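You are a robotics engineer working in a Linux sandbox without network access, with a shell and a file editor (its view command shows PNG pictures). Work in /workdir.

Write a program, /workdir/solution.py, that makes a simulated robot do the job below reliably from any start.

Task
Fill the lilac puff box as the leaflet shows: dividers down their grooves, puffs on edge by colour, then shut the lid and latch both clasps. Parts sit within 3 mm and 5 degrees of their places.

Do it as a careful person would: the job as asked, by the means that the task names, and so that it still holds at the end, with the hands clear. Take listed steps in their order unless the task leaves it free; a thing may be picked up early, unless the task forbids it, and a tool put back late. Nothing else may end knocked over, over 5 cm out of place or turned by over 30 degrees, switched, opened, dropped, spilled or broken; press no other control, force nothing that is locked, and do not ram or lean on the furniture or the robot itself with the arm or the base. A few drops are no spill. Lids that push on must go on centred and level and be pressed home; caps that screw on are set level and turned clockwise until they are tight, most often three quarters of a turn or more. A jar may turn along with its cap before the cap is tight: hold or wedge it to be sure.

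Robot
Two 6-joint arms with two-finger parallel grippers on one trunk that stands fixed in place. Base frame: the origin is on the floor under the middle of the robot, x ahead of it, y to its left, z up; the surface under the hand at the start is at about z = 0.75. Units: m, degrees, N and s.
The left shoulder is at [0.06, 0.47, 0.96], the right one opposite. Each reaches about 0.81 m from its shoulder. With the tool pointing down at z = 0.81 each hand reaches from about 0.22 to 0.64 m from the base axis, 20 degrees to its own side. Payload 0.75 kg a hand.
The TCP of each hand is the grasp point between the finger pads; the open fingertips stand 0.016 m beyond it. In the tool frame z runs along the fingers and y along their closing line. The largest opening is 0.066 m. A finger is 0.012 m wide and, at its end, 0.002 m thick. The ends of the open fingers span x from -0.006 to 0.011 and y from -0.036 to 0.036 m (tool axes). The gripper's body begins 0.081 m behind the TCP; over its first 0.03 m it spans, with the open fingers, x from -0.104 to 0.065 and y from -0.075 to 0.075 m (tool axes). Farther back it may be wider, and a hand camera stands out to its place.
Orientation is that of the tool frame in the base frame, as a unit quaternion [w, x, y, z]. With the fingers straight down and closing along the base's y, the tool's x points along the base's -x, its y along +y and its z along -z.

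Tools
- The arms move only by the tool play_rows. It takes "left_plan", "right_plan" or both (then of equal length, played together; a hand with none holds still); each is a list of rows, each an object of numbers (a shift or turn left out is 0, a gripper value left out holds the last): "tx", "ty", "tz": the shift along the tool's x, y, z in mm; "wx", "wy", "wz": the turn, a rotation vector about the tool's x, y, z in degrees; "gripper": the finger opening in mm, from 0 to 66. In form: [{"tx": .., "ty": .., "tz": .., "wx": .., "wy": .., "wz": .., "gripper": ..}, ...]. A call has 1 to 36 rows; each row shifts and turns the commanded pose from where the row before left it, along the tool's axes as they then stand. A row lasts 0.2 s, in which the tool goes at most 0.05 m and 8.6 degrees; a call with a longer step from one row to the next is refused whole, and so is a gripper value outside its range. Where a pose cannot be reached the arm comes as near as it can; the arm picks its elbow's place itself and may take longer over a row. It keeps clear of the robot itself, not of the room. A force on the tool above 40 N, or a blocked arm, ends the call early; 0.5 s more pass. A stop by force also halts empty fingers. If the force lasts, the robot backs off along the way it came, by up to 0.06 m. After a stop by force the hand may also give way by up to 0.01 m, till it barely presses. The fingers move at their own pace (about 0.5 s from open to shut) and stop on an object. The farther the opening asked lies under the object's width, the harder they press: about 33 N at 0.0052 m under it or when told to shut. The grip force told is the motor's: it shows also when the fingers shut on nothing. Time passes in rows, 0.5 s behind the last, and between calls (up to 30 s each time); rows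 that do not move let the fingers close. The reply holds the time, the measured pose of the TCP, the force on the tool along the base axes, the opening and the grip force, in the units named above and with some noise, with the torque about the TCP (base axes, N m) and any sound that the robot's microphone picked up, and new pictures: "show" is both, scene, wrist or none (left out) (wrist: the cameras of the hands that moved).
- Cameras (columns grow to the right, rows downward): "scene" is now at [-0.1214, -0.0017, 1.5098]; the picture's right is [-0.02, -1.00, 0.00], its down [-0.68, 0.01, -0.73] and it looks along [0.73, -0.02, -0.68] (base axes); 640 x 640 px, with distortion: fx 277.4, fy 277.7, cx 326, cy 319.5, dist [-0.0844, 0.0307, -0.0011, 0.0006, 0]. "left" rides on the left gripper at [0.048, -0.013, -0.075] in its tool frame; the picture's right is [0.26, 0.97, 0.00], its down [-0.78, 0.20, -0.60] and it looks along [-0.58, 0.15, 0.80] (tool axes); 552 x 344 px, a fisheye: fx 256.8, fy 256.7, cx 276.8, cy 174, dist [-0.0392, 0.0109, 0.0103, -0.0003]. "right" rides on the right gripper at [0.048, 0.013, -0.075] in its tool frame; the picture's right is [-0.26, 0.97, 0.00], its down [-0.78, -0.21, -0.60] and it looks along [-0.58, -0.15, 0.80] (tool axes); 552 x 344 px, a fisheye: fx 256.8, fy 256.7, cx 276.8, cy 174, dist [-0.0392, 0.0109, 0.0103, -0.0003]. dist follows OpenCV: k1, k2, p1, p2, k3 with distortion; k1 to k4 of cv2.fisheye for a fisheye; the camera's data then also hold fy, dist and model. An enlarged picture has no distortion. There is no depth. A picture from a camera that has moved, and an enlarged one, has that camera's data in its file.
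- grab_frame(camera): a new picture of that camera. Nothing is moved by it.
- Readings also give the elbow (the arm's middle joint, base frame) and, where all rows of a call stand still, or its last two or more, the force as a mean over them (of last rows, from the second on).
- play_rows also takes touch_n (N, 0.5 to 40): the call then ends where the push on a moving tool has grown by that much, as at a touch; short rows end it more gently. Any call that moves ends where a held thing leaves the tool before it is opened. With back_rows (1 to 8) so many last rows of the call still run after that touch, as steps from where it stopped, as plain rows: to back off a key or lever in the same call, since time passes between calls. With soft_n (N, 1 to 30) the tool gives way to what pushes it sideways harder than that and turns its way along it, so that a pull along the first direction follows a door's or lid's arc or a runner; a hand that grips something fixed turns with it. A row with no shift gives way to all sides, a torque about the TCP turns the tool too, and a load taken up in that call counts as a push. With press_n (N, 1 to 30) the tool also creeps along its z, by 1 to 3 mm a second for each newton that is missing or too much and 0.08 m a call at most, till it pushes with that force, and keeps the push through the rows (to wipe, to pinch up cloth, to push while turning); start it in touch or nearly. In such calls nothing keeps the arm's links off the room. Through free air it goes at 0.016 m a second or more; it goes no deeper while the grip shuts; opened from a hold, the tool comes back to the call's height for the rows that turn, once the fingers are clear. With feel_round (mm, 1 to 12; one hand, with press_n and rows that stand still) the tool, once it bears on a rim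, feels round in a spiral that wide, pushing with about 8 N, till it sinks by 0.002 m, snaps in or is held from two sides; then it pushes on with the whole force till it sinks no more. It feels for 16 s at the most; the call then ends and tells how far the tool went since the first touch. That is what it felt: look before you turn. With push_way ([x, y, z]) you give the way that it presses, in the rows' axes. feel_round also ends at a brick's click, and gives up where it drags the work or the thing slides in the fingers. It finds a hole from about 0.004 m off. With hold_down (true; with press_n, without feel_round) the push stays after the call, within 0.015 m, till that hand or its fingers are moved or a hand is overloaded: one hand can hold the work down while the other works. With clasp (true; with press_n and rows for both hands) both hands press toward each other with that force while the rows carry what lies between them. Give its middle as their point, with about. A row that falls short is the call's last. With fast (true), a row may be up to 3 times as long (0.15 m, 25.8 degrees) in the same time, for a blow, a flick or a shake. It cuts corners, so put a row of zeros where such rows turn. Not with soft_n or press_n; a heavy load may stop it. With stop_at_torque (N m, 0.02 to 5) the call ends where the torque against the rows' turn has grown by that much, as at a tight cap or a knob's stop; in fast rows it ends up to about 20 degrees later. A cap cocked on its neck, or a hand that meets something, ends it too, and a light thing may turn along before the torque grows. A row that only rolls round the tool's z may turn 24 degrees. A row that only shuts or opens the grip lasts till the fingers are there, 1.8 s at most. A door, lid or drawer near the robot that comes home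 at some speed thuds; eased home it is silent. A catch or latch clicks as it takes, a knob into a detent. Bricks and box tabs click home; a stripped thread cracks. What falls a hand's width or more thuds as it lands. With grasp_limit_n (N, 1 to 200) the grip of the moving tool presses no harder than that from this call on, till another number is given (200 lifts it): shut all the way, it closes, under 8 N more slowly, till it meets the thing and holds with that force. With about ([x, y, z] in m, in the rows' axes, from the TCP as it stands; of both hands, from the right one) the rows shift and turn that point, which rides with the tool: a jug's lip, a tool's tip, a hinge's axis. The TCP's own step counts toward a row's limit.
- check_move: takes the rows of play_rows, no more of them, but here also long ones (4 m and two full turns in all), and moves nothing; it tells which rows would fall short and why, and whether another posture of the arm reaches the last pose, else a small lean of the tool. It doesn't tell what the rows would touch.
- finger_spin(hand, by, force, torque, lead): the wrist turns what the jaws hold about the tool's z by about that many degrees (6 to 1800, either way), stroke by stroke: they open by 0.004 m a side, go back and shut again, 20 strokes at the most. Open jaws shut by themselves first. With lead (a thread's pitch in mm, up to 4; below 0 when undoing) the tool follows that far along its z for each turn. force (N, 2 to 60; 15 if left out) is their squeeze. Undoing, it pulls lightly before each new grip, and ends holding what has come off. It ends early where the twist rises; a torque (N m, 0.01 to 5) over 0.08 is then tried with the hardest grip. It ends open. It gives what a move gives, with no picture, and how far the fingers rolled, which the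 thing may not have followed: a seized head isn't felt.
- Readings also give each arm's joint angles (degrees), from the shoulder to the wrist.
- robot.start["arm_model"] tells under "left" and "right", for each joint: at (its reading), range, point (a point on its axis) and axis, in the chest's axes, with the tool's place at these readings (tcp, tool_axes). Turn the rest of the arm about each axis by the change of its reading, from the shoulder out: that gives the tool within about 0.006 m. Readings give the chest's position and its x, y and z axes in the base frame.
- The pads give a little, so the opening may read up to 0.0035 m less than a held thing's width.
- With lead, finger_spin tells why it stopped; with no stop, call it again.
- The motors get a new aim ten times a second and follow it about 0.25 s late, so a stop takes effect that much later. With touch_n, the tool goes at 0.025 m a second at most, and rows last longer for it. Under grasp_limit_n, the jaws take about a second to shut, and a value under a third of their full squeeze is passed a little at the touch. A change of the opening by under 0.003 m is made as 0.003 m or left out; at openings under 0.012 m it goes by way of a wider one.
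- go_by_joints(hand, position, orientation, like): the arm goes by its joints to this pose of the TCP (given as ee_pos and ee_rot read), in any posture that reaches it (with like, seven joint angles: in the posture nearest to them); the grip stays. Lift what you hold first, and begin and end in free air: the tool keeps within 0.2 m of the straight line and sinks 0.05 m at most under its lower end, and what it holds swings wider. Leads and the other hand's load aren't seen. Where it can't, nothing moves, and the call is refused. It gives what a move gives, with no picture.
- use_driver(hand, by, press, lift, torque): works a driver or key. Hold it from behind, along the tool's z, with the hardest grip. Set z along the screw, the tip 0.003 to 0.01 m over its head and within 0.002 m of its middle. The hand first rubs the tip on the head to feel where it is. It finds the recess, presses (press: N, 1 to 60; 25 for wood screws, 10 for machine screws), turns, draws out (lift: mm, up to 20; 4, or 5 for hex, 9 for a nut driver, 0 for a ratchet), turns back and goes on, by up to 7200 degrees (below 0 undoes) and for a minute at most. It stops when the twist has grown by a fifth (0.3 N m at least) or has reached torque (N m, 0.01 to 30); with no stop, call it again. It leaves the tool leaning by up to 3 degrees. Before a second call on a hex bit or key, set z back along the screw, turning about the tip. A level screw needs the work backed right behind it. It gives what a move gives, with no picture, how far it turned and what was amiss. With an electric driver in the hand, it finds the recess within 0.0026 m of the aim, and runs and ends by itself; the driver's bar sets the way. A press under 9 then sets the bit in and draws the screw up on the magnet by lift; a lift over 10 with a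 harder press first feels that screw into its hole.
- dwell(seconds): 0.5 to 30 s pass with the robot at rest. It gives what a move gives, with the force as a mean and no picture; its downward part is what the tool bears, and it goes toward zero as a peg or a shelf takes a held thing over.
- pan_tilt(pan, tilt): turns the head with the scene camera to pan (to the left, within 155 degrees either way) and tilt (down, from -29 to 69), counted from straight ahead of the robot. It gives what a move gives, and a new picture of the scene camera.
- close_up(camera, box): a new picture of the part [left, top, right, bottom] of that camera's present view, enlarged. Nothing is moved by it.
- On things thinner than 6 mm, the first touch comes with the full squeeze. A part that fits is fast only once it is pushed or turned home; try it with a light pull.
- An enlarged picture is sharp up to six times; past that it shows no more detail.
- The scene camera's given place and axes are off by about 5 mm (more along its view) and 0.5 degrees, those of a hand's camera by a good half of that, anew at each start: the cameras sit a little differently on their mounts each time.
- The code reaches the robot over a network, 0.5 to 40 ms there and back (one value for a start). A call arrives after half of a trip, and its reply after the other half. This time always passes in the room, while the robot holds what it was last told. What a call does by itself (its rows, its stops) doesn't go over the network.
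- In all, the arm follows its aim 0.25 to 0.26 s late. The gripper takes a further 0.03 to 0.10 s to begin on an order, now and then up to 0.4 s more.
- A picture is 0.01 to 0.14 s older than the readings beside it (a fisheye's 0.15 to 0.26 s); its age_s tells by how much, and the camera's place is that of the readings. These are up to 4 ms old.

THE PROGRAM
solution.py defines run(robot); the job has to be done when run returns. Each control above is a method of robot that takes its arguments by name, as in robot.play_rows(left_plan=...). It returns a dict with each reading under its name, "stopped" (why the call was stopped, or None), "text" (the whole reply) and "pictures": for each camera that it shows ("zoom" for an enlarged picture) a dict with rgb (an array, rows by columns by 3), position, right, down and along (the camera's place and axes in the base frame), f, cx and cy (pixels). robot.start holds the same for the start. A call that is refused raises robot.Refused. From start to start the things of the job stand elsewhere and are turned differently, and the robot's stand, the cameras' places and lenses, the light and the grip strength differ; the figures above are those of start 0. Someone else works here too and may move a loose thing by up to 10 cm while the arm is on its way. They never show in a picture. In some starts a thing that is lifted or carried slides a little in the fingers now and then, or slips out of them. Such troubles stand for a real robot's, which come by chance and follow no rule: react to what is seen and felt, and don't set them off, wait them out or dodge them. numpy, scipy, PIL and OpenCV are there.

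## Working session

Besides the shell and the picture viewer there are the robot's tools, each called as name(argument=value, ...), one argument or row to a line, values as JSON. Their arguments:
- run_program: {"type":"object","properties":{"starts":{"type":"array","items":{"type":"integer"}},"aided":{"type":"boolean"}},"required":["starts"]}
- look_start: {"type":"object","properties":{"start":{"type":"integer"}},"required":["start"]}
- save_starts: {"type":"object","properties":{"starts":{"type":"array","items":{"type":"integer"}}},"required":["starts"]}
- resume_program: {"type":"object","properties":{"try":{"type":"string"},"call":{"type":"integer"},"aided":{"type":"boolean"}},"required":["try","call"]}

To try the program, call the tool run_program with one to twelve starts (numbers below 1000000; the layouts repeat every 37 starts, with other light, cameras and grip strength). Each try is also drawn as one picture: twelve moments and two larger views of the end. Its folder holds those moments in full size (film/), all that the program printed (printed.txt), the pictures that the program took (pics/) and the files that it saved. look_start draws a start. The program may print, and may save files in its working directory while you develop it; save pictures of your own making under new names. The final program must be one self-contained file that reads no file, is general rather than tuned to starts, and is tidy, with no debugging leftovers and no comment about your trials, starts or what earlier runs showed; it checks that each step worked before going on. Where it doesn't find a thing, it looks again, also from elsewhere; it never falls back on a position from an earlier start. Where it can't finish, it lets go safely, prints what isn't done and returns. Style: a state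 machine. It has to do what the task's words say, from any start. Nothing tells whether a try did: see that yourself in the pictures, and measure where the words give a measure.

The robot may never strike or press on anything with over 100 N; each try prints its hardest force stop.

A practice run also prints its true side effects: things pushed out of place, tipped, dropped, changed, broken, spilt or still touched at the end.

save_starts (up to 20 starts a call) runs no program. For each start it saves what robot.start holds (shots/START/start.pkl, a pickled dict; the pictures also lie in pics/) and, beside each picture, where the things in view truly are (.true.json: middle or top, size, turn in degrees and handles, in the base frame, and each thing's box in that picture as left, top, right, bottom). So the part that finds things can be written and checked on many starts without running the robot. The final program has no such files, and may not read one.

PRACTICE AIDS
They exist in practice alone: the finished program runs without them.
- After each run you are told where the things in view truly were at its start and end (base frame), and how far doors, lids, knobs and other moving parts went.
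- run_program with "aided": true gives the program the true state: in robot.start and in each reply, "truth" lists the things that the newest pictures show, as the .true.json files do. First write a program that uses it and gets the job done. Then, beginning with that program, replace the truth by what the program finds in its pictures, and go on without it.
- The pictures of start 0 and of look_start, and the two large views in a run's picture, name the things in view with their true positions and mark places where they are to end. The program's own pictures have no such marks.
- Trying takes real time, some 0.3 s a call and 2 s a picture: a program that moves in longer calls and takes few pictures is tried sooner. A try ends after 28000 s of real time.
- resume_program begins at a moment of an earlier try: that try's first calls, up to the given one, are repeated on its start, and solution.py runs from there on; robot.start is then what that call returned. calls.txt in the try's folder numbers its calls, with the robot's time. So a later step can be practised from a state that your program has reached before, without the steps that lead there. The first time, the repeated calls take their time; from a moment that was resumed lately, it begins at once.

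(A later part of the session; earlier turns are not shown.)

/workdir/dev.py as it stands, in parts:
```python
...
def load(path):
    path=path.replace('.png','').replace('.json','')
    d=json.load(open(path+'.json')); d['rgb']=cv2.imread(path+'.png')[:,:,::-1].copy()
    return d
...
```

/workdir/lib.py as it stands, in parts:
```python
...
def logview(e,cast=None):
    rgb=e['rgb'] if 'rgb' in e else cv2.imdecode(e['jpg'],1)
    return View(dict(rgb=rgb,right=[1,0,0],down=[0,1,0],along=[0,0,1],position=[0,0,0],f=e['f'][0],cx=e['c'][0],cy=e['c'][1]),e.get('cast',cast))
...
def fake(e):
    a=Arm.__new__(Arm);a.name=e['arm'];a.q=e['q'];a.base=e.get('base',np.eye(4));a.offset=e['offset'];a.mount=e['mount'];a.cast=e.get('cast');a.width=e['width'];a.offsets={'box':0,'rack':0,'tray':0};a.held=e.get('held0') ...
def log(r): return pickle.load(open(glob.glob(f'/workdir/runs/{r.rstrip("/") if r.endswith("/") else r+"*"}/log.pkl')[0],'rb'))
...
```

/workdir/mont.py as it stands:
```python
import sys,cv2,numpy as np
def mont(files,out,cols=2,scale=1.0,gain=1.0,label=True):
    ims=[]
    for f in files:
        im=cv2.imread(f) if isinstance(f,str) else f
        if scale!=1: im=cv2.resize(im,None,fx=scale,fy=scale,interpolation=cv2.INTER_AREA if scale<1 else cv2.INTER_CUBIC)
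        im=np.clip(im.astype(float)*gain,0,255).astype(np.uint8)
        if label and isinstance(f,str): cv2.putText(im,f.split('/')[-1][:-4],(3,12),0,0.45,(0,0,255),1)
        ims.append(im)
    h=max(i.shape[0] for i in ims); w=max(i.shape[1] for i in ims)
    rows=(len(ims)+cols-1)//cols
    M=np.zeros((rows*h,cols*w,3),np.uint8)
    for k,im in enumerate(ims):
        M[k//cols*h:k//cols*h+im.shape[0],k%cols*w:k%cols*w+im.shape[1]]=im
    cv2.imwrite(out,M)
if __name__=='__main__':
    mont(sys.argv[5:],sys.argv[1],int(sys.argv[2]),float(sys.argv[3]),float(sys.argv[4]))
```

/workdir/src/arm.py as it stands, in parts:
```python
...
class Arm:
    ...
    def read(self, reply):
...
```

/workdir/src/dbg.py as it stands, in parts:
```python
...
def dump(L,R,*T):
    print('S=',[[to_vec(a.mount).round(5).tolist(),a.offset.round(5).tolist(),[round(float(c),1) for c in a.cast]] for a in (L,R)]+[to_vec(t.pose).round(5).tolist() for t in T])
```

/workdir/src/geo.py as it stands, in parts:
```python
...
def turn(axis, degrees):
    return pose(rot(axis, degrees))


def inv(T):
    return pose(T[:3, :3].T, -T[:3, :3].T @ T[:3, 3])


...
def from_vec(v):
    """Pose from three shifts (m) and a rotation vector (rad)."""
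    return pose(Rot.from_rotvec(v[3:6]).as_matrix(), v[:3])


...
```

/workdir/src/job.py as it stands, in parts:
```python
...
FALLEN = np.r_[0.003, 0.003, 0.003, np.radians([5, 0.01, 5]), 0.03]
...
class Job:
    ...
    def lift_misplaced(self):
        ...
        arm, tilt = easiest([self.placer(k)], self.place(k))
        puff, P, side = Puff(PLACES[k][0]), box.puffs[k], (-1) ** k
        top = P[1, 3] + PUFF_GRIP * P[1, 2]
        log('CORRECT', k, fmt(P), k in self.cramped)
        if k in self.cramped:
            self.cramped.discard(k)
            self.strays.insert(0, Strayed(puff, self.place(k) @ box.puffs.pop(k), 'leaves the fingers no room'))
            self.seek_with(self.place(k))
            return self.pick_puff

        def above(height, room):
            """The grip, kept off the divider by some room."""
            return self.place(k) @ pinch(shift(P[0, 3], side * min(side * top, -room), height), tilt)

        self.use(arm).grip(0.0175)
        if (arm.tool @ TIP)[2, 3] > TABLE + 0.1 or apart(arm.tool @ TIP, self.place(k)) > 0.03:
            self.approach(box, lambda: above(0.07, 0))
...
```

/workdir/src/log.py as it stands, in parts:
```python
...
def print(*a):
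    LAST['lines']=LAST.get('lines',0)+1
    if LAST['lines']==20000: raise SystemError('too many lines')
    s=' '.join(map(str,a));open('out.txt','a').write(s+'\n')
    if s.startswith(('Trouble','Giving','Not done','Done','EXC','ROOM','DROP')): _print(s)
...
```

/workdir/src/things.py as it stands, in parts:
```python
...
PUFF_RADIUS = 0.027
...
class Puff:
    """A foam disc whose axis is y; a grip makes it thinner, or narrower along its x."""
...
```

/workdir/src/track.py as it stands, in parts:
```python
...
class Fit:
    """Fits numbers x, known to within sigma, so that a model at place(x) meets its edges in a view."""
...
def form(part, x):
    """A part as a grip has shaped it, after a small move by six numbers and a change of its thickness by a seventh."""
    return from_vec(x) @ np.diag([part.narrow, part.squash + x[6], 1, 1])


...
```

View /workdir/v/a.png

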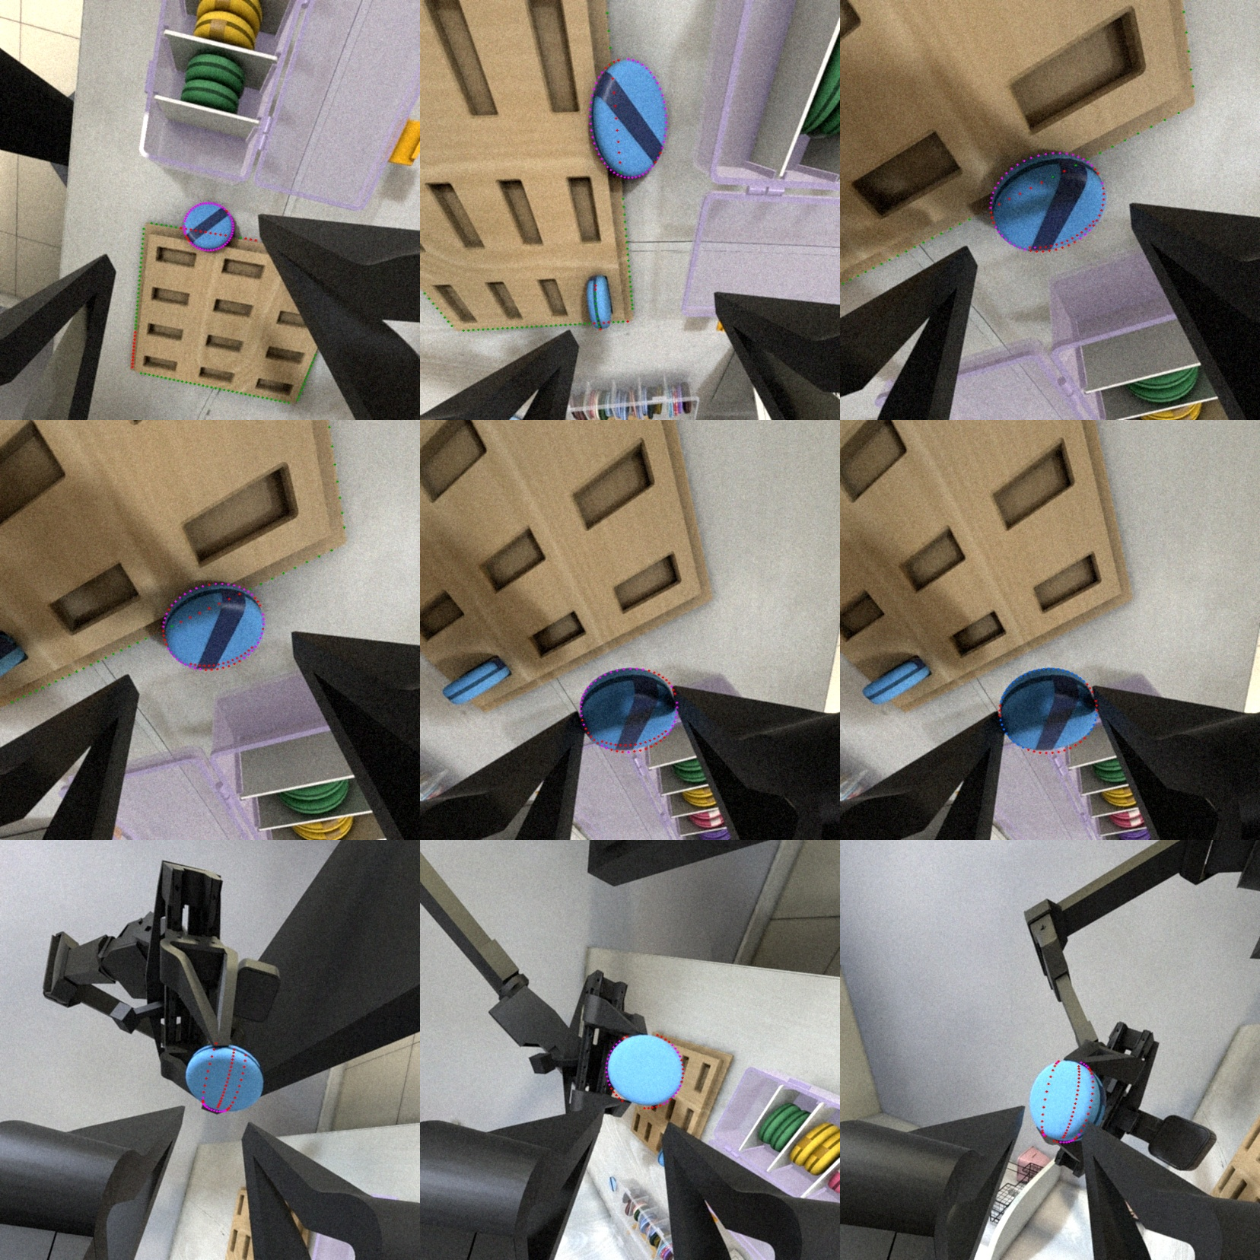

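```bash
cd /workdir && awk '/^class Puff/,/^class [A-OQ-Z]/' src/things.py; grep -n "^def \|^class " src/things.py src/track.py src/geo.py; sed -n '/^def roam/,/^$/p' src/track.py src/things.py; sed -n '/^def form/,/^$/p' src/track.py src/things.py
```

```text
class Puff:
    """A foam disc whose axis is y; a grip makes it thinner, or narrower along its x."""
    thinnest, thickest, narrow, squash = 0.005, 0.018, 1.0, 0.97
    play = later_play = np.r_[0.002, 0.0007, 0.002, np.radians([1.5, 0.01, 1.5]), 0.1]
    twists, good_share = (), 0.6
    stances = [turn('z', yaw) @ turn('x', lean) for lean, step in ((0, 30), (30, 45), (60, 72), (90, 360))
               for yaw in range(0, 360 if lean else 180, step)]

    def __init__(self, colour):
        self.colour, self.name, self.covering = colour, colour + ' puff', None

    def uncovered(self, rows, eye):
        """Leaves out the points that the covering fingers hide."""
        if self.covering is None:
            return rows
        held, opening = self.covering
        return rows[~behind_fingers(apply(held, rows[:, :3]), apply(held, eye), opening)]

    def likeness(self, view):
        if self.colour not in view.likenesses:
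            want = np.float32(PUFF_TINTS[self.colour])
            size = np.linalg.norm(want)
            along, across = view.hue @ want / size, view.hue @ (want[::-1] * np.float32([1, -1])) / size
            view.likenesses[self.colour] = (np.minimum(along, size) - np.minimum(np.abs(across), 0.5)) / size
        return view.likenesses[self.colour]

    def colouring(self, view):
        return np.clip(self.likeness(view), 0, 1)

    def patch(self, eye):
        return patch_of(self.uncovered(puff_outline(eye), eye), 0.0015)

    def edges(self, view, T, reach):
        eye = np.linalg.inv(T)[:3, 3]
        rows = find_steps(view, self.likeness(view), T, puff_outline(eye), reach, 0.05)
        band = band_lines(eye, np.zeros(3), 72)
        if len(band):
            rows = np.vstack([rows, find_ridges(view, view.darkness, T, band, 0.002, reach, 0.08)])
        if view.box is not None:
            rows = rows[in_sight(apply(inv(view.box) @ T, rows[:, :3]), inv(view.box)[:3, 3])]
        return self.uncovered(rows, eye)

    def blank(self, view, T):
        """Leaves a known puff of this colour out of all later fits to a picture."""
        if T[2, 3] > 0.04:
            outline = view.pixels(apply(T, 1.03 * puff_outline(inv(T)[:3, 3])[:, :3]))
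            cv2.fillConvexPoly(self.likeness(view), np.rint(outline).astype(np.int32), float('nan'))

    def patches(self, view):
        """Frames just above the table, within the arms' range, where patches of this colour and about this size show."""
        coloured = (self.colouring(view) > 0.62).astype(np.uint8)
        for operation, size in ((cv2.MORPH_OPEN, 3), (cv2.MORPH_CLOSE, 9)):
            coloured = cv2.morphologyEx(coloured, operation, np.ones((size, size), np.uint8))
        stats, middles = (a[1:] for a in cv2.connectedComponentsWithStats(coloured)[2:])
        rays = view.rays(middles) @ view.T[:3, :3].T
        depths = (TABLE + 0.04 - view.T[2, 3]) / np.minimum(rays[:, 2], -1e-3)
        areas = stats[:, cv2.CC_STAT_AREA] * (depths / view.f[0]) ** 2
        points = view.T[:3, 3] + depths[:, None] * rays
        return [shift(x, y, z) for (x, y, z), area in zip(points, areas)
                if 0.0002 < area < 0.008 and 0.05 < x < 0.8 and abs(y) < 0.8]

    @staticmethod
    def height(P):
        """How far the middle of a puff at P is above its lowest point."""
        return PUFF_SHAPE[2] + (PUFF_RADIUS - PUFF_SHAPE[2]) * np.hypot(P[0, 1], P[1, 1])

    @staticmethod
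    def gap(points):
        flat, round_, half = PUFF_SHAPE
        section = np.stack([np.hypot(points[..., 0], points[..., 2]), points[..., 1]], -1)
        return gap_to_block(section, (flat, half - round_)) - round_

    @staticmethod
    def by_faces(P, u):
        """Ways to take a puff at P, each picked by seven numbers u between -1 and 1: the openings, the tool's
        poses on the way in and at the end, and how poorly they hold."""
        across, opening = np.sign(u[0]) * P[:3, 1], 0.023 + 0.005 * u[4]
        along = downward(across, 45 * u[1])
        tips = P[:3, 3] - (0.017 + 0.003 * u[2]) * along + 0.35 * (opening - 0.016) * u[3] * across
        return opening, tool_poses(across, along, tips), tool_poses(across, along, tips), u[2] ** 2

    @staticmethod
    def by_rim(P, u):
        """Likewise across its rim; on the way in, a finger may roll it away from a wall."""
        across = np.cos(np.pi * u[0]) * P[:3, 0] + np.sin(np.pi * u[0]) * P[:3, 2]
        along, aside = downward(across, 45 * u[1]), 0.014 * u[3] ** 3 * across
        tips = P[:3, 3] + (0.002 + 0.004 * u[2]) * along + aside + 0.003 * u[6] * np.cross(across, along)
        entry = tips - (0.016 * along + 0.5 * (1 + u[5]) * aside) * (1 - (along @ P[:3, 1:2]) ** 2)
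        poor = 4 + 2 * (u[2] - 0.5) ** 2 + 3 * u[3] ** 6 + u[6] ** 2
        return 0.061 + 0.005 * u[4], tool_poses(across, along, entry), tool_poses(across, along, tips), poor

    @staticmethod
    def regrip(u, tilt):
        """As for a divider; the other hand comes square to the fingers that hold its rim."""
        spin = turn('y', 20 * u[0] + 180 * (u[1] > 0)) @ turn('z', 180 * (u[2] > 0))
        return spin, hand_at(spin @ shift(z=PUFF_GRIP - 0.004), tilt)

    def ribbon(self, view, T):
        """The angle about the axis at which the ribbon breaks the dark band, or None."""
        eye = inv(T)[:3, 3]
        angles = np.degrees(np.arctan2(eye[0], eye[2])) + np.arange(-52, 45, 0.5)
        a, y = np.radians(angles), np.array([[-0.55], [-0.4], [0.4], [0.55], [-0.1], [0.0], [0.1]])
        r = PUFF_SHAPE[0] + PUFF_SHAPE[1] * np.sqrt(1 - y * y)
        rim = np.dstack([r * np.sin(a), PUFF_SHAPE[2] * self.squash * y + 0 * a, r * np.cos(a)])
        strip = -sample(view.darkness, view.pixels(apply(T, rim)))
        plain = np.nan_to_num(0.5 - np.clip((strip[:4].mean(0) - strip[4:].mean(0)) / 0.45, 0, 1))
        scores = np.convolve(plain, np.ones(2 * RIBBON_WIDTH + 1))
        return angles[0] + (scores.argmax() - RIBBON_WIDTH) / 2 if scores.max() > 3 else None


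def quadrangles(mask):
    """The corners of those middling patches of a mask that have about four sides."""
    mask = cv2.morphologyEx(mask.astype(np.uint8), cv2.MORPH_OPEN, np.ones((5, 5), np.uint8))
    for outline in cv2.findContours(mask, cv2.RETR_LIST, cv2.CHAIN_APPROX_SIMPLE)[0]:
        if 800 < cv2.contourArea(outline) < 60000 and len(cv2.convexHull(outline)) >= 4:
            quad = cv2.approxPolyN(outline.astype(np.float32), 4).reshape(-1, 2)
            if len(quad) == 4 and cv2.contourArea(outline) > 0.8 * cv2.contourArea(quad):
                yield quad


def downward(across, tilts):
    """Directions square to the given ones, tilted away from the steepest."""
    level = unit(np.cross(across, [1e-4, 0, 1]))
    return np.cos(np.radians(tilts)) * np.cross(across, level) + np.sin(np.radians(tilts)) * level


def tool_poses(across, along, tips):
    T = np.tile(np.eye(4), (len(tips), 1, 1))
    T[:, :3] = np.stack([np.cross(across, along), across, along, tips], -1)
    return T @ inv(TIP)


def patch_of(outline, margin):
    """Points just inside and just outside an outline, with their signs."""
    points = [outline[::3, :3] + d * margin * outline[::3, 6:9] for d in (1, 3, -1, -3)]
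    return np.vstack(points), np.repeat([1, 1, -1, -1], len(points[0])) / (2 * len(points[0]))


def behind_fingers(points, eye, opening):
    """Which points, in a tool's frame, its fingers hide from an eye."""
    p = points[:, None] + np.linspace(0, 0.04, 21)[:, None] * unit(eye - points)[:, None]
    x, out, h = p[..., 0], np.abs(p[..., 1]) - opening / 2, TIP[2, 3] - p[..., 2]
    within = (out > -0.0015) & (out < 0.459 * h + 0.004) & (x > -0.003 - 0.354 * h) & (x < 0.011 + 0.189 * h)
    return np.any(within & (h > -0.002), 1)


def finger_lines(eye, opening):
    """The outline of both fingertips in the tool frame, with inward directions."""
    lines = []
    for s in (-1, 1):
        y = s * (opening / 2 - 0.00013)
        near, far = np.array([0.0088, y + s * 0.0017, 0.0164]), np.array([-0.0012, y, 0.0164])
        pieces = [(near, near + 0.026 * np.array([0.189, s * 0.459, -1]), (-1, 0, 0))]
        if s * (y - eye[1]) > 0.004:
            pieces += [(far, far + 0.026 * np.array([-0.354, s * 0.097, -1]), (0, s, 0)),
                       (far + [0.001, 0, 0], far + [0.009, 0, 0], (0, s, 0))]
        lines += [edge_points(a, b, inward, np.linalg.norm(b - a) / 12)[1:] for a, b, inward in pieces]
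    return np.vstack(lines)


class Box:
src/things.py:24:def edge_points(a, b, inward, spacing):
src/things.py:29:def frame_lines(half_x, half_y, z, gap, spacing):
src/things.py:36:def moved_lines(T, lines):
src/things.py:40:def lid_pose(angle):
src/things.py:44:def stepped_outline(eye, steps):
src/things.py:58:def hull_lines(eye, corners, spacing):
src/things.py:68:def corners_of(xs, ys, zs):
src/things.py:72:def band_lines(eye, centre, count=48):
src/things.py:84:def puff_outline(eye, count=56):
src/things.py:105:def in_sight(points, eye):
src/things.py:113:class Divider:
src/things.py:144:class LooseDivider(Divider):
src/things.py:236:class Puff:
src/things.py:346:def quadrangles(mask):
src/things.py:356:def downward(across, tilts):
src/things.py:362:def tool_poses(across, along, tips):
src/things.py:368:def patch_of(outline, margin):
src/things.py:374:def behind_fingers(points, eye, opening):
src/things.py:382:def finger_lines(eye, opening):
src/things.py:396:class Box:
src/things.py:496:class Stand:
src/things.py:517:class Rack(Stand):
src/things.py:531:class Tray(Stand):
src/things.py:557:def planar(x):
src/things.py:561:def find_on_table(view, thing, others):
src/track.py:9:def sample(image, uv, border=np.nan):
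src/track.py:17:def line_points(a, b, spacing):
src/track.py:25:def profiles(view, image, points, tangents, reach, step=0.5, along=2.0):
src/track.py:36:def window_mean(values, offsets, low, high):
src/track.py:50:def find_ridges(view, image, T, lines, width, reach, faint):
src/track.py:63:def find_steps(view, image, T, lines, reach, faint):
src/track.py:78:def evidence(lines, uv, n, score):
src/track.py:84:def best_peaks(rows):
src/track.py:99:def misses(view, T, found):
src/track.py:103:def slopes(function, x):
src/track.py:108:def draw_steps(J, sigma, spread, count):
src/track.py:116:class Fit:
src/track.py:164:def form(part, x):
src/track.py:169:def search(view, thing, place, sigma, count):
src/track.py:186:def roam(view, seen, thing, guesses, sigma):
src/geo.py:20:def rot(axis, degrees):
src/geo.py:29:def pose(R=np.eye(3), p=(0, 0, 0)):
src/geo.py:36:def shift(x=0.0, y=0.0, z=0.0):
src/geo.py:40:def turn(axis, degrees):
src/geo.py:44:def inv(T):
src/geo.py:48:def apply(T, points):
src/geo.py:52:def from_vec(v):
src/geo.py:57:def to_vec(T):
src/geo.py:61:def yaw_of(T):
src/geo.py:65:def flat_pose(x, y, z, yaw):
src/geo.py:69:def unit(v):
src/geo.py:74:def apart(A, B):
src/geo.py:79:def gap_to_block(points, half):
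src/geo.py:106:def hand_points(poses, openings):
src/geo.py:113:def hands_apart(other, opening):
src/geo.py:119:def shoulder(name):
src/geo.py:123:def forward(name, q):
src/geo.py:134:def wrist_reach(name, T):
src/geo.py:138:def inverse(name, T):
src/geo.py:155:def strain_of(name, T):
src/geo.py:165:def hand_at(T, tilt=0.0):
src/geo.py:172:class View:
def roam(view, seen, thing, guesses, sigma):
    """Shifts and turns guessed poses onto a thing's colour patch, and keeps the best few at each height."""
    def moved(guess, x):
        return pose(p=x[:3]) @ guess @ from_vec(np.r_[0, 0, 0, x[3:]])

def form(part, x):
    """A part as a grip has shaped it, after a small move by six numbers and a change of its thickness by a seventh."""
    return from_vec(x) @ np.diag([part.narrow, part.squash + x[6], 1, 1])
```

```bash
cd /workdir && sed -n 116,195p src/track.py; sed -n 72,104p src/things.py; grep -ln "log.pkl" *.py | tail -3; sed -n 172,200p src/geo.py
```

```text
class Fit:
    """Fits numbers x, known to within sigma, so that a model at place(x) meets its edges in a view."""

    def __init__(self, view, edges, place, sigma, reach, start=None):
        self.view, self.edges, self.place, self.sigma = view, edges, place, sigma
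        self.x = np.zeros(len(sigma)) if start is None else start
        while reach > 4:
            self.scan(reach)
            reach = np.ceil(reach / 2.5)
        for reach in (4, 3, 2.5):
            self.refine(reach)
        self.T = place(self.x)
        self.met = (np.abs(misses(view, self.T, self.found)) < 1.0) & (self.found[:, 7] > 0)
        self.count = int(self.met.sum())
        self.share = self.count / max(len(self.found), 1)

    def scan(self, reach):
        """Draws ever closer rounds of trials that gather the most edge strength."""
        rows = self.edges(self.view, self.place(self.x), reach)
        if len(rows) < 6:
            return
        J = slopes(lambda x: misses(self.view, self.place(x), rows), self.x)[1]
        strength = np.clip(rows[:, 7:] / 4, 0, 1).astype(np.float32)
        middle, step = strength.shape[1] // 2, np.zeros(len(self.x))
        for spread in reach * np.array([0.5, 0.5, 0.3, 0.2, 0.1, 0.05]):
            scores = cv2.GaussianBlur(strength, (0, 0), 0.5 + spread / 3, sigmaY=1e-3)
            scores[:, [0, -1]] = 0
            trials = step + draw_steps(J, self.sigma, spread, 1500)
            at = np.clip(np.rint(2 * trials @ J.T).astype(int) + middle, 0, 2 * middle)
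            gathered = scores[np.arange(len(J)), at].sum(1)
            step = trials[np.argmax(gathered - 0.3 * np.sum(((self.x + trials) / self.sigma) ** 2, 1))]
        self.x = self.x + step

    def refine(self, reach):
        self.found = found = best_peaks(self.edges(self.view, self.place(self.x), reach))
        prior = 1 / (2 * self.sigma) ** 2
        for _ in range(3):
            r, J = slopes(lambda x: misses(self.view, self.place(x), found), self.x)
            w = found[:, 7] / (1 + (r / (reach / 2.5)) ** 2) ** 2
            self.x = self.x - np.linalg.solve(J.T @ (J * w[:, None]) + np.diag(prior), J.T @ (w * r) + prior * self.x)
        self.J = J

    def lesser_share(self, i, j):
        """The share of the edges that are met, among those that tell number i or those that tell j, whichever is less."""
        first = np.abs(self.J[:, i]) > np.abs(self.J[:, j])
        return min((self.met[group].sum() + 2) / (group.sum() + 4) for group in (first, ~first))


def form(part, x):
    """A part as a grip has shaped it, after a small move by six numbers and a change of its thickness by a seventh."""
    return from_vec(x) @ np.diag([part.narrow, part.squash + x[6], 1, 1])


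def search(view, thing, place, sigma, count):
    """Draws trials of numbers x for the best cover of a thing's colour patch: x and a score up to 1."""
    colouring = np.nan_to_num(thing.colouring(view) - 0.5).astype(np.float32)
    x = np.zeros(len(sigma))
    for spread in (60, 30, 15, 8, 4):
        points, signs = thing.patch(np.linalg.inv(place(x))[:3, 3])
        uv, J = slopes(lambda x: view.pixels(apply(place(x), points)), x)
        near = np.all(np.abs(uv - [view.w / 2, view.h / 2]) < 0.6 * view.w, 1) & (apply(place(x), points)[:, 2] > 0.03)
        if near.sum() < 10:
            return x, 0.0
        steps = draw_steps(J[near].reshape(-1, len(x)), sigma, spread, count)
        blurred = cv2.GaussianBlur(colouring, (0, 0), 1 + spread / 15)
        scores = sample(blurred, uv[near] + np.tensordot(steps, J[near], (1, 2)), 0.0) @ signs[near]
        x = x + steps[np.argmax(scores - 0.001 * np.sum(((x + steps) / sigma) ** 2, 1))]
    return x, scores.max()


def roam(view, seen, thing, guesses, sigma):
    """Shifts and turns guessed poses onto a thing's colour patch, and keeps the best few at each height."""
    def moved(guess, x):
        return pose(p=x[:3]) @ guess @ from_vec(np.r_[0, 0, 0, x[3:]])

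    levels = {}
    for guess in guesses:
        x, score = search(view, thing, lambda x: seen @ moved(guess, x) @ form(thing, np.zeros(7)), sigma, 1000)
        levels.setdefault(round(guess[2, 3] / 0.02), []).append((score, moved(guess, x)))
    return [T for trials in levels.values() for _, T in sorted(trials, key=lambda trial: -trial[0])[:6]]
def band_lines(eye, centre, count=48):
    """The part of a puff's dark band that faces the eye; the puff's axis is y."""
    a = np.linspace(0, 2 * np.pi, count, endpoint=False)
    out = np.column_stack([np.cos(a), 0 * a, np.sin(a)])
    points = centre + PUFF_RADIUS * out
    lines = np.hstack([points, np.column_stack([-np.sin(a), 0 * a, np.cos(a)])])
    return lines[np.sum(unit(eye - points) * out, 1) > 0.4]


PUFF_SHAPE = (0.0222, 0.0045, 0.008)


def puff_outline(eye, count=56):
    """Points, directions and inward normals of a puff's outline as the eye sees it."""
    flat, round_, half = PUFF_SHAPE
    sight = unit(-eye)
    u = unit(np.cross(sight, [1e-3, 1, 0]))
    a = np.linspace(0, 2 * np.pi, 720, endpoint=False)[:, None]
    across = np.cos(a) * u + np.sin(a) * np.cross(sight, u)
    n = across
    for _ in range(4):
        stretched = n * [round_, half, round_]
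        points = flat * unit(n * [1, 0, 1] + 1e-9) + unit(stretched) * [round_, half, round_]
        size = np.sum(points * across, 1) / (np.linalg.norm(eye) + points @ sight)
        n = unit(across - size[:, None] * sight)
    seen = (points - eye) / ((points - eye) @ sight)[:, None]
    run = np.r_[0, np.cumsum(np.linalg.norm(np.diff(seen, axis=0), axis=1))]
    run = run / run[-1] + 1.5 * a[:, 0] / (2 * np.pi)
    at = np.linspace(0, run[-1], count, endpoint=False)
    points, n = (np.column_stack([np.interp(at, run, c) for c in v.T]) for v in (points, n))
    return np.hstack([points, unit(np.cross(n, points - eye)), -n])


t80.py
t82.py
t9.py
class View:
    """A picture with its camera model; T is the camera's pose as the robot reads it, box the box's pose in it."""

    def __init__(self, picture, cast=None):
        self.cast, self.likenesses, self.box = cast, {}, None
        self.rgb = picture['rgb']
        self.h, self.w = self.rgb.shape[:2]
        axes = np.column_stack([picture[k] for k in ('right', 'down', 'along')])
        u, _, vt = np.linalg.svd(axes)
        self.T = pose(u @ vt, picture['position'])
        self.f = np.array([picture['f'], picture.get('fy', picture['f'])], float)
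        self.c = np.array([picture['cx'], picture['cy']], float)
        self.model = picture.get('model')
        self.dist = np.array(picture.get('dist', ()), float)

    def distort(self, xy):
        r2 = np.sum(xy * xy, -1, keepdims=True)
        k = self.dist
        if self.model == 'fisheye':
            r = np.sqrt(r2) + 1e-12
            t = np.arctan(r)
            return xy / r * t * (1 + t * t * (k[0] + t * t * (k[1] + t * t * (k[2] + t * t * k[3]))))
        if self.model and len(k):
            x, y = xy[..., :1], xy[..., 1:]
            skew = np.concatenate([2 * k[2] * x * y + k[3] * (r2 + 2 * x * x),
                                   k[2] * (r2 + 2 * y * y) + 2 * k[3] * x * y], -1)
            return xy * (1 + r2 * (k[0] + r2 * (k[1] + r2 * k[4]))) + skew
        return xy
```

```bash
cd /workdir && cat $(grep -l "log.pkl" t[5-8]*.py | tail -1) | head -30; grep -n "def " dev.py lib.py; grep -B14 -A16 "offered puff does not show" runs/078_start13/out.txt | cut -c1-150
```

```text
from lib import *
import sys,multiprocessing as mp
ns=dict(globals());exec(open('/tmp/arm_old.py').read(),ns);old=ns['Arm'].inspect
def one(d):
    out=[];prev=None
    for n,e in enumerate(pickle.load(open(d+'/log.pkl','rb'))):
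        if e.get('part')!='divider' or 'held' not in e: prev=None;continue
        r=[]
        for f in(old,Arm.inspect):
            a=Arm.__new__(Arm);a.part=Divider();a.held=e['held0'];a.mount=e['mount']
            if prev is not None: a.part.play=Divider.later_play
            f(a,logview(e));r.append((a.trust,a.held))
        x=to_vec(inv(r[0][1])@r[1][1]);prev=n
        out.append((d.split('/')[-1],n,r[0][0],r[1][0],np.linalg.norm(x[:3])*1000,np.degrees(x[4])))
    return out
if __name__=='__main__':
    ds=sorted(sum((glob.glob(f'/workdir/runs/{p}*') for p in sys.argv[1:]),[]))
    R=sum(mp.Pool(2).map(one,ds),[]);print(len(R))
    for r in R:
        if r[4]>1.2 or abs(r[5])>1.5 or (r[2]==1)!=(r[3]==1): print('%s %d trust %.2f %.2f moved %.1f turn %.1f'%r)
dev.py:4:def load(path):
dev.py:8:def crop(path,x0,y0,x1,y1,s,grid=20,gain=1.0):
dev.py:18:def rectify(v,T,origin,ex,ey,xr,yr,s,gain=1.0,img=None,tick=5):
dev.py:31:def draw(v,T,found,gain=1.3,s=1):
dev.py:40:def plot(panels,out='/workdir/v/a.png',W=1300,H=140,lim=None):
lib.py:5:def logview(e,cast=None):
lib.py:8:def fmt(T): v=to_vec(T);return '%s %s'%((v[:3]*1000).round(1),np.degrees(v[3:]).round(1))
lib.py:9:def fake(e):
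lib.py:11:def log(r): return pickle.load(open(glob.glob(f'/workdir/runs/{r.rstrip("/") if r.endswith("/") else r+"*"}/log.pkl')[0],'rb'))
lib.py:12:def zoom(v,P,r=40,s=5,lines=(),gain=None):
lib.py:21:def scatter(x,y,cols,title='',size=(520,400)):
    grip 1.3 21.5 [   0.4 -107.    48.4] [15.7 17.1 12.2] entry [0. 0. 0.]
  316 r box ok  s 0.63 n 39 b 0.55 moved [-0.6  1.3  0. ] tip [  11.9 -115.8   74.4] [15.7 16.8 12.4]
  316    spot blue puff s 0.56 n 36 [ 0.7  1.  -0.7] [23.4  0.  -9.5]
    stray [  -4.5 -102.2   26.5] [40.4  3.9  0.1] [0.02 0.76 0.65]
    grip 11.0 57.7 [  -5.9 -103.7   22.9] [15.3 -5.1 92.3] entry [ -0.    -0.84 -12.57]
  317 r box ok  s 0.75 n 120 b 0.48 moved [ 0.3 -3.  -0. ] tip [  -0.2 -108.    63.3] [15.5 -5.2 92.1]
  317    spot blue puff s 0.36 n 27 False
    stray False False
    reached [-1.4  0.4 -0.7] [ 0.  -0.2  0. ]
    width 0.045
  318    spot blue puff s 0.75 n 41 [ 0.3  4.7 -1.4] [-64.2  -4.8 -13.3]
STATE pass_puff call 1341 t 2038 goal 10
  319    held ok s 0.67 n 37 by [ 0.3  0.1 -0. ] [-0.8 -0.  -1.4] at [  -0.2 -109.7  130.5] [-13.2 106.2 140.8]
  320    spot blue puff s 0.33 n 20 False
Trouble: the offered puff does not show
STATE regroup call 1347 t 2052 goal 10
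STATE survey call 1350 t 2056 goal 10
  survey tray [ 365.8 -219.1  750. ] [ 0.   0.  -3.5]
  survey box [305.8  60.4 750. ] [0.  0.  1.4]
  survey rack [377.9 402.  750. ] [ 0.   0.  -0.6]
STATE pass_puff call 1354 t 2069 goal 10
  321    held ok s 0.80 n 35 by [ 0.2 -0.  -0.1] [ 1.  -0.  -0.4] at [ -64.3 -599.4  261.8] [55.6 76.2 61.1]
  322    spot blue puff s 0.76 n 39 [ -4.1   3.  -14.3] [-49.8  -3.2 -11.6]
  323    spot blue puff s 0.70 n 42 [ 1.1 -5.5  0.2] [-3.7  0.  10.2]
  324    held ok s 0.64 n 48 by [-0.5  0.2 -1.4] [ 0.6  0.  -0.6] at [-14.  -35.6 245. ] [-84.3  31.9 -33.9]
STATE check_puffs call 1367 t 2103 goal 10
  325 l box ok W3 s 0.73 n 90 b 0.57 moved [-0.3  5.   0.1] tip [ -2.9 -30.4 127.7] [-1.3 -3.5  0.1]
  325    held ok s 0.76 n 57 by [-0.6  0.   0.6] [0.2 0.  0.1] at [ -3.4 -30.5 113.3] [-0.5 -3.3 -0.4]
  325    spot green puff s 0.92 n 71 [0.1 0.5 0.2] [ 0.3 -0.  -0.2]
SEEN left 8 [1.3 1.  0. ] [-1.  -0.   0.1]
  325    spot green puff s 0.86 n 66 [ 0.2 -0.2  0.1] [-0.5  0.   0.1]
```

```bash
cd /workdir && sed -n 1,11p lib.py; nproc; cat > t95.py <<'E'
from lib import *
import sys,multiprocessing as mp,os
def one(d):
    if not os.path.exists(d+'/log.pkl') or 'pick_puff' not in open(d+'/out.txt').read(): return []
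    L=pickle.load(open(d+'/log.pkl','rb'))
    return [(d.split('/')[-1],n,e) for n,e in enumerate(L) if e.get('part') and 'puff' in e['part'] and e['width']>0.035]
if __name__=='__main__':
    R=sum(mp.Pool(2).map(one,sorted(glob.glob('/workdir/runs/0[4-7]*'))),[])
    print(len(R));print(' '.join('%s:%d'%(r[0].replace('_start','_'),r[1]) for r in R));pickle.dump(R,open('/tmp/rim.pkl','wb'))
E
python t95.py
```

```text
from dev import *
for f in('geo','track','things','arm','job'):exec(open(f'/workdir/src/{f}.py').read())
from mont import mont
np.set_printoptions(precision=2)
def logview(e,cast=None):
    rgb=e['rgb'] if 'rgb' in e else cv2.imdecode(e['jpg'],1)
    return View(dict(rgb=rgb,right=[1,0,0],down=[0,1,0],along=[0,0,1],position=[0,0,0],f=e['f'][0],cx=e['c'][0],cy=e['c'][1]),e.get('cast',cast))
def fmt(T): v=to_vec(T);return '%s %s'%((v[:3]*1000).round(1),np.degrees(v[3:]).round(1))
def fake(e):
    a=Arm.__new__(Arm);a.name=e['arm'];a.q=e['q'];a.base=e.get('base',np.eye(4));a.offset=e['offset'];a.mount=e['mount'];a.cast=e.get('cast');a.width=e['width'];a.offsets={'box':0,'rack':0,'tray':0};a.held=e.get('held0');a.part=None;return a
def log(r): return pickle.load(open(glob.glob(f'/workdir/runs/{r.rstrip("/") if r.endswith("/") else r+"*"}/log.pkl')[0],'rb'))
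2
121
052_0:113 052_0:114 052_0:116 052_0:133 052_0:134 052_0:153 052_0:154 052_13:139 052_13:140 052_19:57 052_19:58 053_0:148 053_0:149 053_0:159 053_0:160 058_215:157 058_215:158 058_215:190 058_215:191 060_408:107 060_408:108 060_408:209 060_408:210 060_408:242 060_408:243 060_408:253 060_408:254 060_408:279 060_408:280 060_410:164 060_410:165 060_410:176 060_410:177 060_421:85 060_421:86 060_421:161 060_421:162 060_421:195 060_421:196 060_421:213 060_421:214 060_421:230 060_421:231 060_424:77 060_424:78 060_424:209 060_424:210 060_435:74 060_435:75 060_435:95 060_435:96 060_435:105 060_435:106 063_501:73 063_501:74 063_502:152 063_502:153 063_502:165 063_502:166 070_507:164 070_507:165 070_507:197 070_507:198 070_507:214 070_507:215 078_13:164 078_13:165 078_13:180 078_13:181 078_13:207 078_13:208 078_13:224 078_13:225 078_13:287 078_13:288 078_13:305 078_13:306 078_13:318 078_13:319 078_13:321 078_18:107 078_18:108 078_27:136 078_27:137 078_27:159 078_27:160 078_27:170 078_27:171 078_27:210 078_27:211 078_27:238 078_27:239 078_27:250 078_27:251 078_505:164 078_505:165 078_505:177 078_505:178 078_505:191 078_505:192 078_505:202 078_505:203 078_600:123 078_600:124 078_609:183 078_609:184 078_609:186 078_609:188 078_609:191 078_609:193 078_609:196 078_609:198 078_609:200 078_609:202 078_609:204 078_609:206 078_609:208 078_609:210 078_609:212 078_609:214 078_609:216
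```

```bash
cd /workdir && cat > t96.py <<'E'
from lib import *
import sys,multiprocessing as mp
R=[r for r in pickle.load(open('/tmp/rim.pkl','rb')) if r[2]['state']=='pick_puff' or (r[0] in('078_start609','078_start13') and r[1] in(184,186,188,216,319,321))]
def one(r):
    d,n,e=r;a=fake(e);v=logview(e);p=Puff(e['part'].split()[0]);p.narrow=min((e['width']+0.002)/(2*PUFF_RADIUS),1.0)
    seen=inv(a.mount);out=[]
    for ang in range(-80,100,20):
        g=a.held@turn('x',ang)
        f=Fit(v,p.edges,lambda x:seen@g@form(p,x),FALLEN,np.ceil(2.5*0.003/max((seen@g)[2,3],0.05)*v.f[0]+3))
        H=g@from_vec(f.x);ax=H[:3,1]*np.sign(H[0,1]);out.append((f.share,f.count,np.degrees(np.arctan2(ax[2],ax[0])),H))
    out.sort(key=lambda o:-o[0]);b=out[0];o=[x for x in out if abs((x[2]-b[2]+90)%180-90)>15][0]
    ax=a.held[:3,1]*np.sign(a.held[0,1])
    return '%s:%d prior %4.0f best %4.0f s %.2f %s | other %4.0f s %.2f'%(d.replace('_start','_'),n,np.degrees(np.arctan2(ax[2],ax[0])),b[2],b[0],(b[3][:3,3]*1000).round(0),o[2],o[0])
if __name__=='__main__':
    print('\n'.join(mp.Pool(2).map(one,R)))
E
python t96.py
```

```text
052_0:113 prior   -8 best   -9 s 0.68 [ 3.  0. 16.] | other  -31 s 0.45
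052_0:133 prior   13 best   13 s 0.80 [ 4.  0. 15.] | other   34 s 0.46
052_0:153 prior   15 best   10 s 0.81 [ 7.  0. 14.] | other   32 s 0.50
052_13:139 prior   -7 best  -10 s 0.79 [ 2. -0. 16.] | other   86 s 0.56
052_19:57 prior   80 best   84 s 0.85 [ 3.  1. 13.] | other  -35 s 0.73
053_0:148 prior   -9 best  -14 s 0.70 [ 3. -0. 16.] | other   79 s 0.56
053_0:159 prior  -31 best  -29 s 0.65 [ 2. -0. 17.] | other   81 s 0.60
058_215:157 prior    6 best    5 s 0.64 [ 5.  0. 14.] | other   61 s 0.51
058_215:190 prior    7 best    7 s 0.70 [ 3.  0. 14.] | other   62 s 0.48
060_408:107 prior   28 best   28 s 0.71 [ 3.  1. 13.] | other    7 s 0.23
060_408:209 prior   14 best   17 s 0.69 [ 3.  1. 12.] | other   48 s 0.51
060_408:242 prior  -12 best  -11 s 0.63 [ 2.  0. 17.] | other   65 s 0.44
060_408:253 prior   18 best   18 s 0.80 [ 3.  0. 15.] | other   45 s 0.42
060_408:279 prior   -7 best   -6 s 0.68 [ 5. -0. 17.] | other   71 s 0.45
060_410:164 prior  -10 best  -15 s 0.70 [ 4. -0. 18.] | other  -44 s 0.55
060_410:176 prior  -21 best  -28 s 0.78 [-1.  0. 16.] | other   90 s 0.75
060_421:85 prior  -13 best  -15 s 0.69 [ 1.  0. 16.] | other  -85 s 0.47
060_421:161 prior   11 best    8 s 0.74 [ 4.  0. 16.] | other   34 s 0.45
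060_421:195 prior  -42 best  -41 s 0.85 [ 5.  0. 17.] | other  -87 s 0.82
060_421:213 prior  -43 best  -36 s 0.80 [ 1.  0. 16.] | other   89 s 0.75
060_421:230 prior   -8 best   -7 s 0.88 [ 9.  0. 13.] | other   62 s 0.59
060_424:77 prior    9 best    9 s 0.81 [ 5.  0. 15.] | other   36 s 0.43
060_424:209 prior    4 best    3 s 0.81 [ 2.  0. 18.] | other   41 s 0.43
060_435:74 prior    5 best    4 s 0.62 [ 2.  0. 18.] | other   34 s 0.40
060_435:95 prior  -13 best  -13 s 0.79 [ 3.  0. 20.] | other   56 s 0.53
060_435:105 prior   36 best   38 s 0.81 [ 1.  0. 14.] | other    8 s 0.49
063_501:73 prior   10 best    9 s 0.80 [ 4.  0. 16.] | other   32 s 0.43
063_502:152 prior    7 best    6 s 0.77 [ 7.  0. 15.] | other   33 s 0.51
063_502:165 prior  -89 best  -84 s 0.85 [ 5. -0. 14.] | other  -39 s 0.75
070_507:164 prior    7 best    7 s 0.76 [ 5.  1. 16.] | other   47 s 0.34
070_507:197 prior  -12 best  -13 s 0.73 [ 2.  0. 18.] | other   59 s 0.51
070_507:214 prior   22 best   21 s 0.84 [ 2.  0. 13.] | other   42 s 0.45
078_13:164 prior  -21 best  -15 s 0.70 [-0.  0. 20.] | other   77 s 0.59
078_13:180 prior  -23 best  -27 s 0.76 [ 1.  0. 16.] | other   85 s 0.62
078_13:207 prior    2 best    1 s 0.66 [ 4.  0. 15.] | other   20 s 0.47
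078_13:224 prior    8 best    8 s 0.66 [ 1.  0. 13.] | other   55 s 0.50
078_13:287 prior    8 best    3 s 0.81 [ 6.  0. 15.] | other   59 s 0.48
078_13:305 prior  -14 best  -16 s 0.71 [ 4.  0. 18.] | other   76 s 0.58
078_13:318 prior   27 best  -44 s 0.80 [ 1. -0. 14.] | other  -78 s 0.76
078_13:319 prior  -88 best  -86 s 0.73 [-0.  0. 11.] | other  -39 s 0.71
078_13:321 prior  -87 best  -87 s 0.76 [-0.  0. 11.] | other  -37 s 0.67
078_18:107 prior    7 best    8 s 0.73 [ 4. -0. 17.] | other   57 s 0.52
078_27:136 prior   -0 best    0 s 0.61 [ 1.  0. 16.] | other   72 s 0.40
078_27:159 prior  -11 best  -12 s 0.70 [ 3.  0. 17.] | other   61 s 0.51
078_27:170 prior   30 best   29 s 0.77 [ 6.  0. 12.] | other   12 s 0.41
078_27:210 prior   -3 best   -4 s 0.78 [ 6.  0. 15.] | other   49 s 0.56
078_27:238 prior  -16 best  -17 s 0.76 [ 3.  0. 15.] | other   75 s 0.53
078_27:250 prior   14 best   13 s 0.78 [ 4.  0. 14.] | other   36 s 0.47
078_505:164 prior    4 best    3 s 0.74 [ 7.  0. 16.] | other   36 s 0.44
078_505:177 prior   -8 best   -9 s 0.76 [-0.  0. 16.] | other   59 s 0.53
078_505:191 prior  -15 best  -15 s 0.81 [ 4.  0. 16.] | other   71 s 0.61
078_505:202 prior   24 best   23 s 0.75 [ 4.  1. 18.] | other   39 s 0.42
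078_600:123 prior   21 best    5 s 0.52 [ 5. -0. 12.] | other   59 s 0.42
078_609:183 prior  -23 best   61 s 0.79 [-3. -0. 21.] | other  -11 s 0.49
078_609:184 prior  -23 best   61 s 0.81 [-3. -0. 21.] | other  -13 s 0.49
078_609:186 prior  -23 best   60 s 0.82 [-3. -0. 21.] | other   -5 s 0.49
078_609:188 prior  -23 best   67 s 0.85 [-4. -0. 21.] | other  -11 s 0.46
078_609:216 prior  -23 best   62 s 0.81 [-5.  0. 24.] | other  -11 s 0.54
```

```bash
cd /workdir && grep -E "^(AT|SEEN|CORRECT|Trouble)|no room|STATE (pass|pick|lay)" runs/078_start27/out.txt | sed -e 's/  */ /g' -e 's/\[ /[/g' -e 's/ call.*//' -e 's/STATE //' -e 's/left/l/' -e 's/right/r/' | awk '/^AT/{print a; a=""} {a=a " " $0} END{print a}' | cut -c1-260
```

```text
 pass_puff
 AT l 1 [-0.4 0.2 4.8] [-0.1 0.2 -0.2] SEEN l 1 [-1. 0.4 0. ] [-0.7 0. 0.5] pass_puff
 AT l 0 [0.3 0.6 5.4] [-0.8 -0.6 0.1] SEEN l 0 [0.2 0.6 0. ] [0.6 0. 0.2] SEEN l 1 [-1.1 0.6 0. ] [-0. 0. 0.2] pass_puff
 AT l 3 [-0.4 0.7 4.5] [0. -0.2 -0.1] SEEN l 3 [0.9 1. 0. ] [-0.7 0. -0.1] pass_puff
 AT l 2 [0.1 0.2 4.2] [-0.1 -0.1 0.1] SEEN l 2 [0.1 -0.2 0. ] [0.1 0. 0.1] SEEN l 3 [1. 1.4 0. ] [-0.2 -0. -0.2] CORRECT 3 [1. 1.4 0. ] [-0.2 -0. -0.2] False
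 AT l 3 [-0.6 -0.4 3.8] [-0.1 0.1 0. ] SEEN l 2 [0. -0.8 0. ] [0.6 0. 0.4] SEEN l 3 [-0.2 -0.4 0. ] [0.1 0. 0.1] pass_puff
 AT l 5 [-0.4 0.1 5. ] [0.2 0.1 0.1] SEEN l 5 [1.6 -0.6 0. ] [0.3 0. 0.3] CORRECT 5 [1.6 -0.6 0. ] [0.3 0. 0.3] False
 AT l 5 [0.5 -0.6 6.3] [0.1 -0. 0.2] SEEN l 5 [1.1 -1.6 0. ] [0.1 0. 0.1] CORRECT 5 [1.1 -1.6 0. ] [0.1 0. 0.1] False  no room True 0.0163 SEEN l 5 [1.3 -1.5 0. ] [0.5 0. 0.1] pass_puff
 AT l 4 [-0.3 -0.7 4.4] [-0.2 0.1 0.1] SEEN l 4 [2.3 -1.7 0. ] [-0.5 0. 0.1] SEEN l 5 [1. -1.8 0. ] [-0.2 0. -0.4] CORRECT 4 [2.3 -1.7 0. ] [-0.5 0. 0.1] False  no room False 0.0 SEEN l 4 [2.8 -3. 0. ] [0.2 -0. -0.2] SEEN l 5 [1.6 -1.9 0. ] [-0. 0. -0.3] CORRE
 AT l 4 [-0.3 -1. 5.1] [-0.3 0.3 0.1] SEEN l 4 [3.9 -1.5 0. ] [-1.1 -0. -0.1] SEEN l 5 [1.5 -2.1 0. ] [-1. 0. -0.3] CORRECT 4 [3.9 -1.5 0. ] [-1.1 -0. -0.1] False
 AT l 4 [0.4 0. 6.2] [0.1 0.1 -0. ] SEEN l 4 [0.1 0. 0. ] [-0.4 -0. 0.4] SEEN l 5 [1.3 -2.5 0. ] [-0. 0. 0.] CORRECT 5 [1.3 -2.5 0. ] [-0. 0. 0.] True pick_puff pass_puff SEEN l 2 [0.6 -0.7 0. ] [1. 0. 0.3] SEEN l 3 [0.3 -0.5 0. ] [0.4 -0. 0.2] SEEN l 4 False 
 AT l 5 [-0.8 0.7 9.1] [0.1 0.1 0.4] SEEN l 5 [1.4 -0.1 0. ] [1.2 0. -0.2] pick_puff pass_puff
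 AT l 4 [-0.6 0.2 9.4] [-0.1 1.3 -0.1] SEEN l 4 [-0.2 -0.7 0. ] [-0.1 -0. 0. ] SEEN l 5 [1.3 -1.3 0. ] [0.1 0. -1.4]
 AT r 6 [0.2 -0.7 7.9] [-0.1 -0.3 0.2] SEEN r 6 [2. -0.5 0. ] [-0.4 -0. 0.2] CORRECT 6 [2. -0.5 0. ] [-0.4 -0. 0.2] False  no room True 0.0174 SEEN l 6 [2.4 -0.5 0. ] [-0.1 0. 0.4] CORRECT 6 [2.4 -0.5 0. ] [-0.1 0. 0.4] True pick_puff pass_puff SEEN l 4 [-0.1 
 AT r 6 [-0.4 1. 11.1] [-0.2 -0.5 0.3] SEEN r 6 [6.7 0.6 0. ] [-0.6 -0. 0.3] CORRECT 6 [6.7 0.6 0. ] [-0.6 -0. 0.3] False
 AT l 6 [-0.6 0.1 5.8] [-0.4 0.1 0.1] SEEN l 6 [-0.5 -0.1 0. ] [-0.1 -0. -0. ]
 AT r 7 [0.2 -0.8 10. ] [-0. 0.1 -0.2] SEEN r 6 [-0.1 0.1 0. ] [-0.2 0. -0. ] SEEN r 7 [1.2 -0.9 0. ] [-0.6 0. -0.1] CORRECT 7 [1.2 -0.9 0. ] [-0.6 0. -0.1] False  no room True 0.0178 SEEN l 6 [-0.4 -0.2 0. ] [0. 0. 0.2] SEEN l 7 [1.2 -1.6 0. ] [-0.3 0. 0.1] C
 AT l 6 [-1. 0.5 8.2] [-0.2 0.2 -0.1] SEEN l 6 [4.6 -0.8 0. ] [0.5 -0. -0.3] CORRECT 6 [4.6 -0.8 0. ] [0.5 -0. -0.3] False
 AT l 6 [0.5 0. 5.1] [-0.3 -0.3 -0.2] SEEN l 6 [1.8 -0.2 0. ] [0.5 -0. -0.3] pick_puff
 AT r 7 [-0.2 0.5 11.5] [-0.4 -0.3 -0.5] SEEN r 6 [1.5 -0.2 0. ] [-0.9 0. -0.6] SEEN r 7 [4. 0. 0.] [-0.9 0. -0.4] CORRECT 7 [4. 0. 0.] [-0.9 0. -0.4] False
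 AT r 7 [-0.3 0.6 6.8] [0.1 -0.2 0. ] SEEN r 6 [1.6 0.6 0. ] [0.1 -0. -0.9] SEEN r 7 [0.1 1.1 0. ] [-0.1 0. 0.4]
 AT r 8 [0.5 -0.6 9.9] [0.2 -0.1 -0.1] SEEN r 8 [0.4 -1.3 0. ] [-0.7 0. -0.6]
 AT r 9 [0.6 -0.3 10.3] [-0.1 -0.3 -0.1] SEEN r 8 [0.3 -1.1 0. ] [-0.1 -0. -0.4] SEEN r 9 [-0.1 0. 0. ] [-0.4 0. 0.4]
 AT r 10 [-0.1 -1.4 7.9] [0. 0.2 -0.4] SEEN r 10 [-0.3 -1.5 0. ] [-0.5 -0. -0. ] CORRECT 10 [-0.3 -1.5 0. ] [-0.5 -0. -0. ] False
 AT r 10 [0.1 0.5 6.1] [-0.1 -0.1 0.1] SEEN r 10 [-0. 0.4 0. ] [-0.6 -0. 0.5]
 AT r 11 [-0.6 -0.3 10.3] [0.1 -0. 0.2] SEEN r 10 [0.1 0.5 0. ] [-0.1 0. 0.4] SEEN r 11 [-1. -0.1 0. ] [-0.1 -0. 0.3]
```

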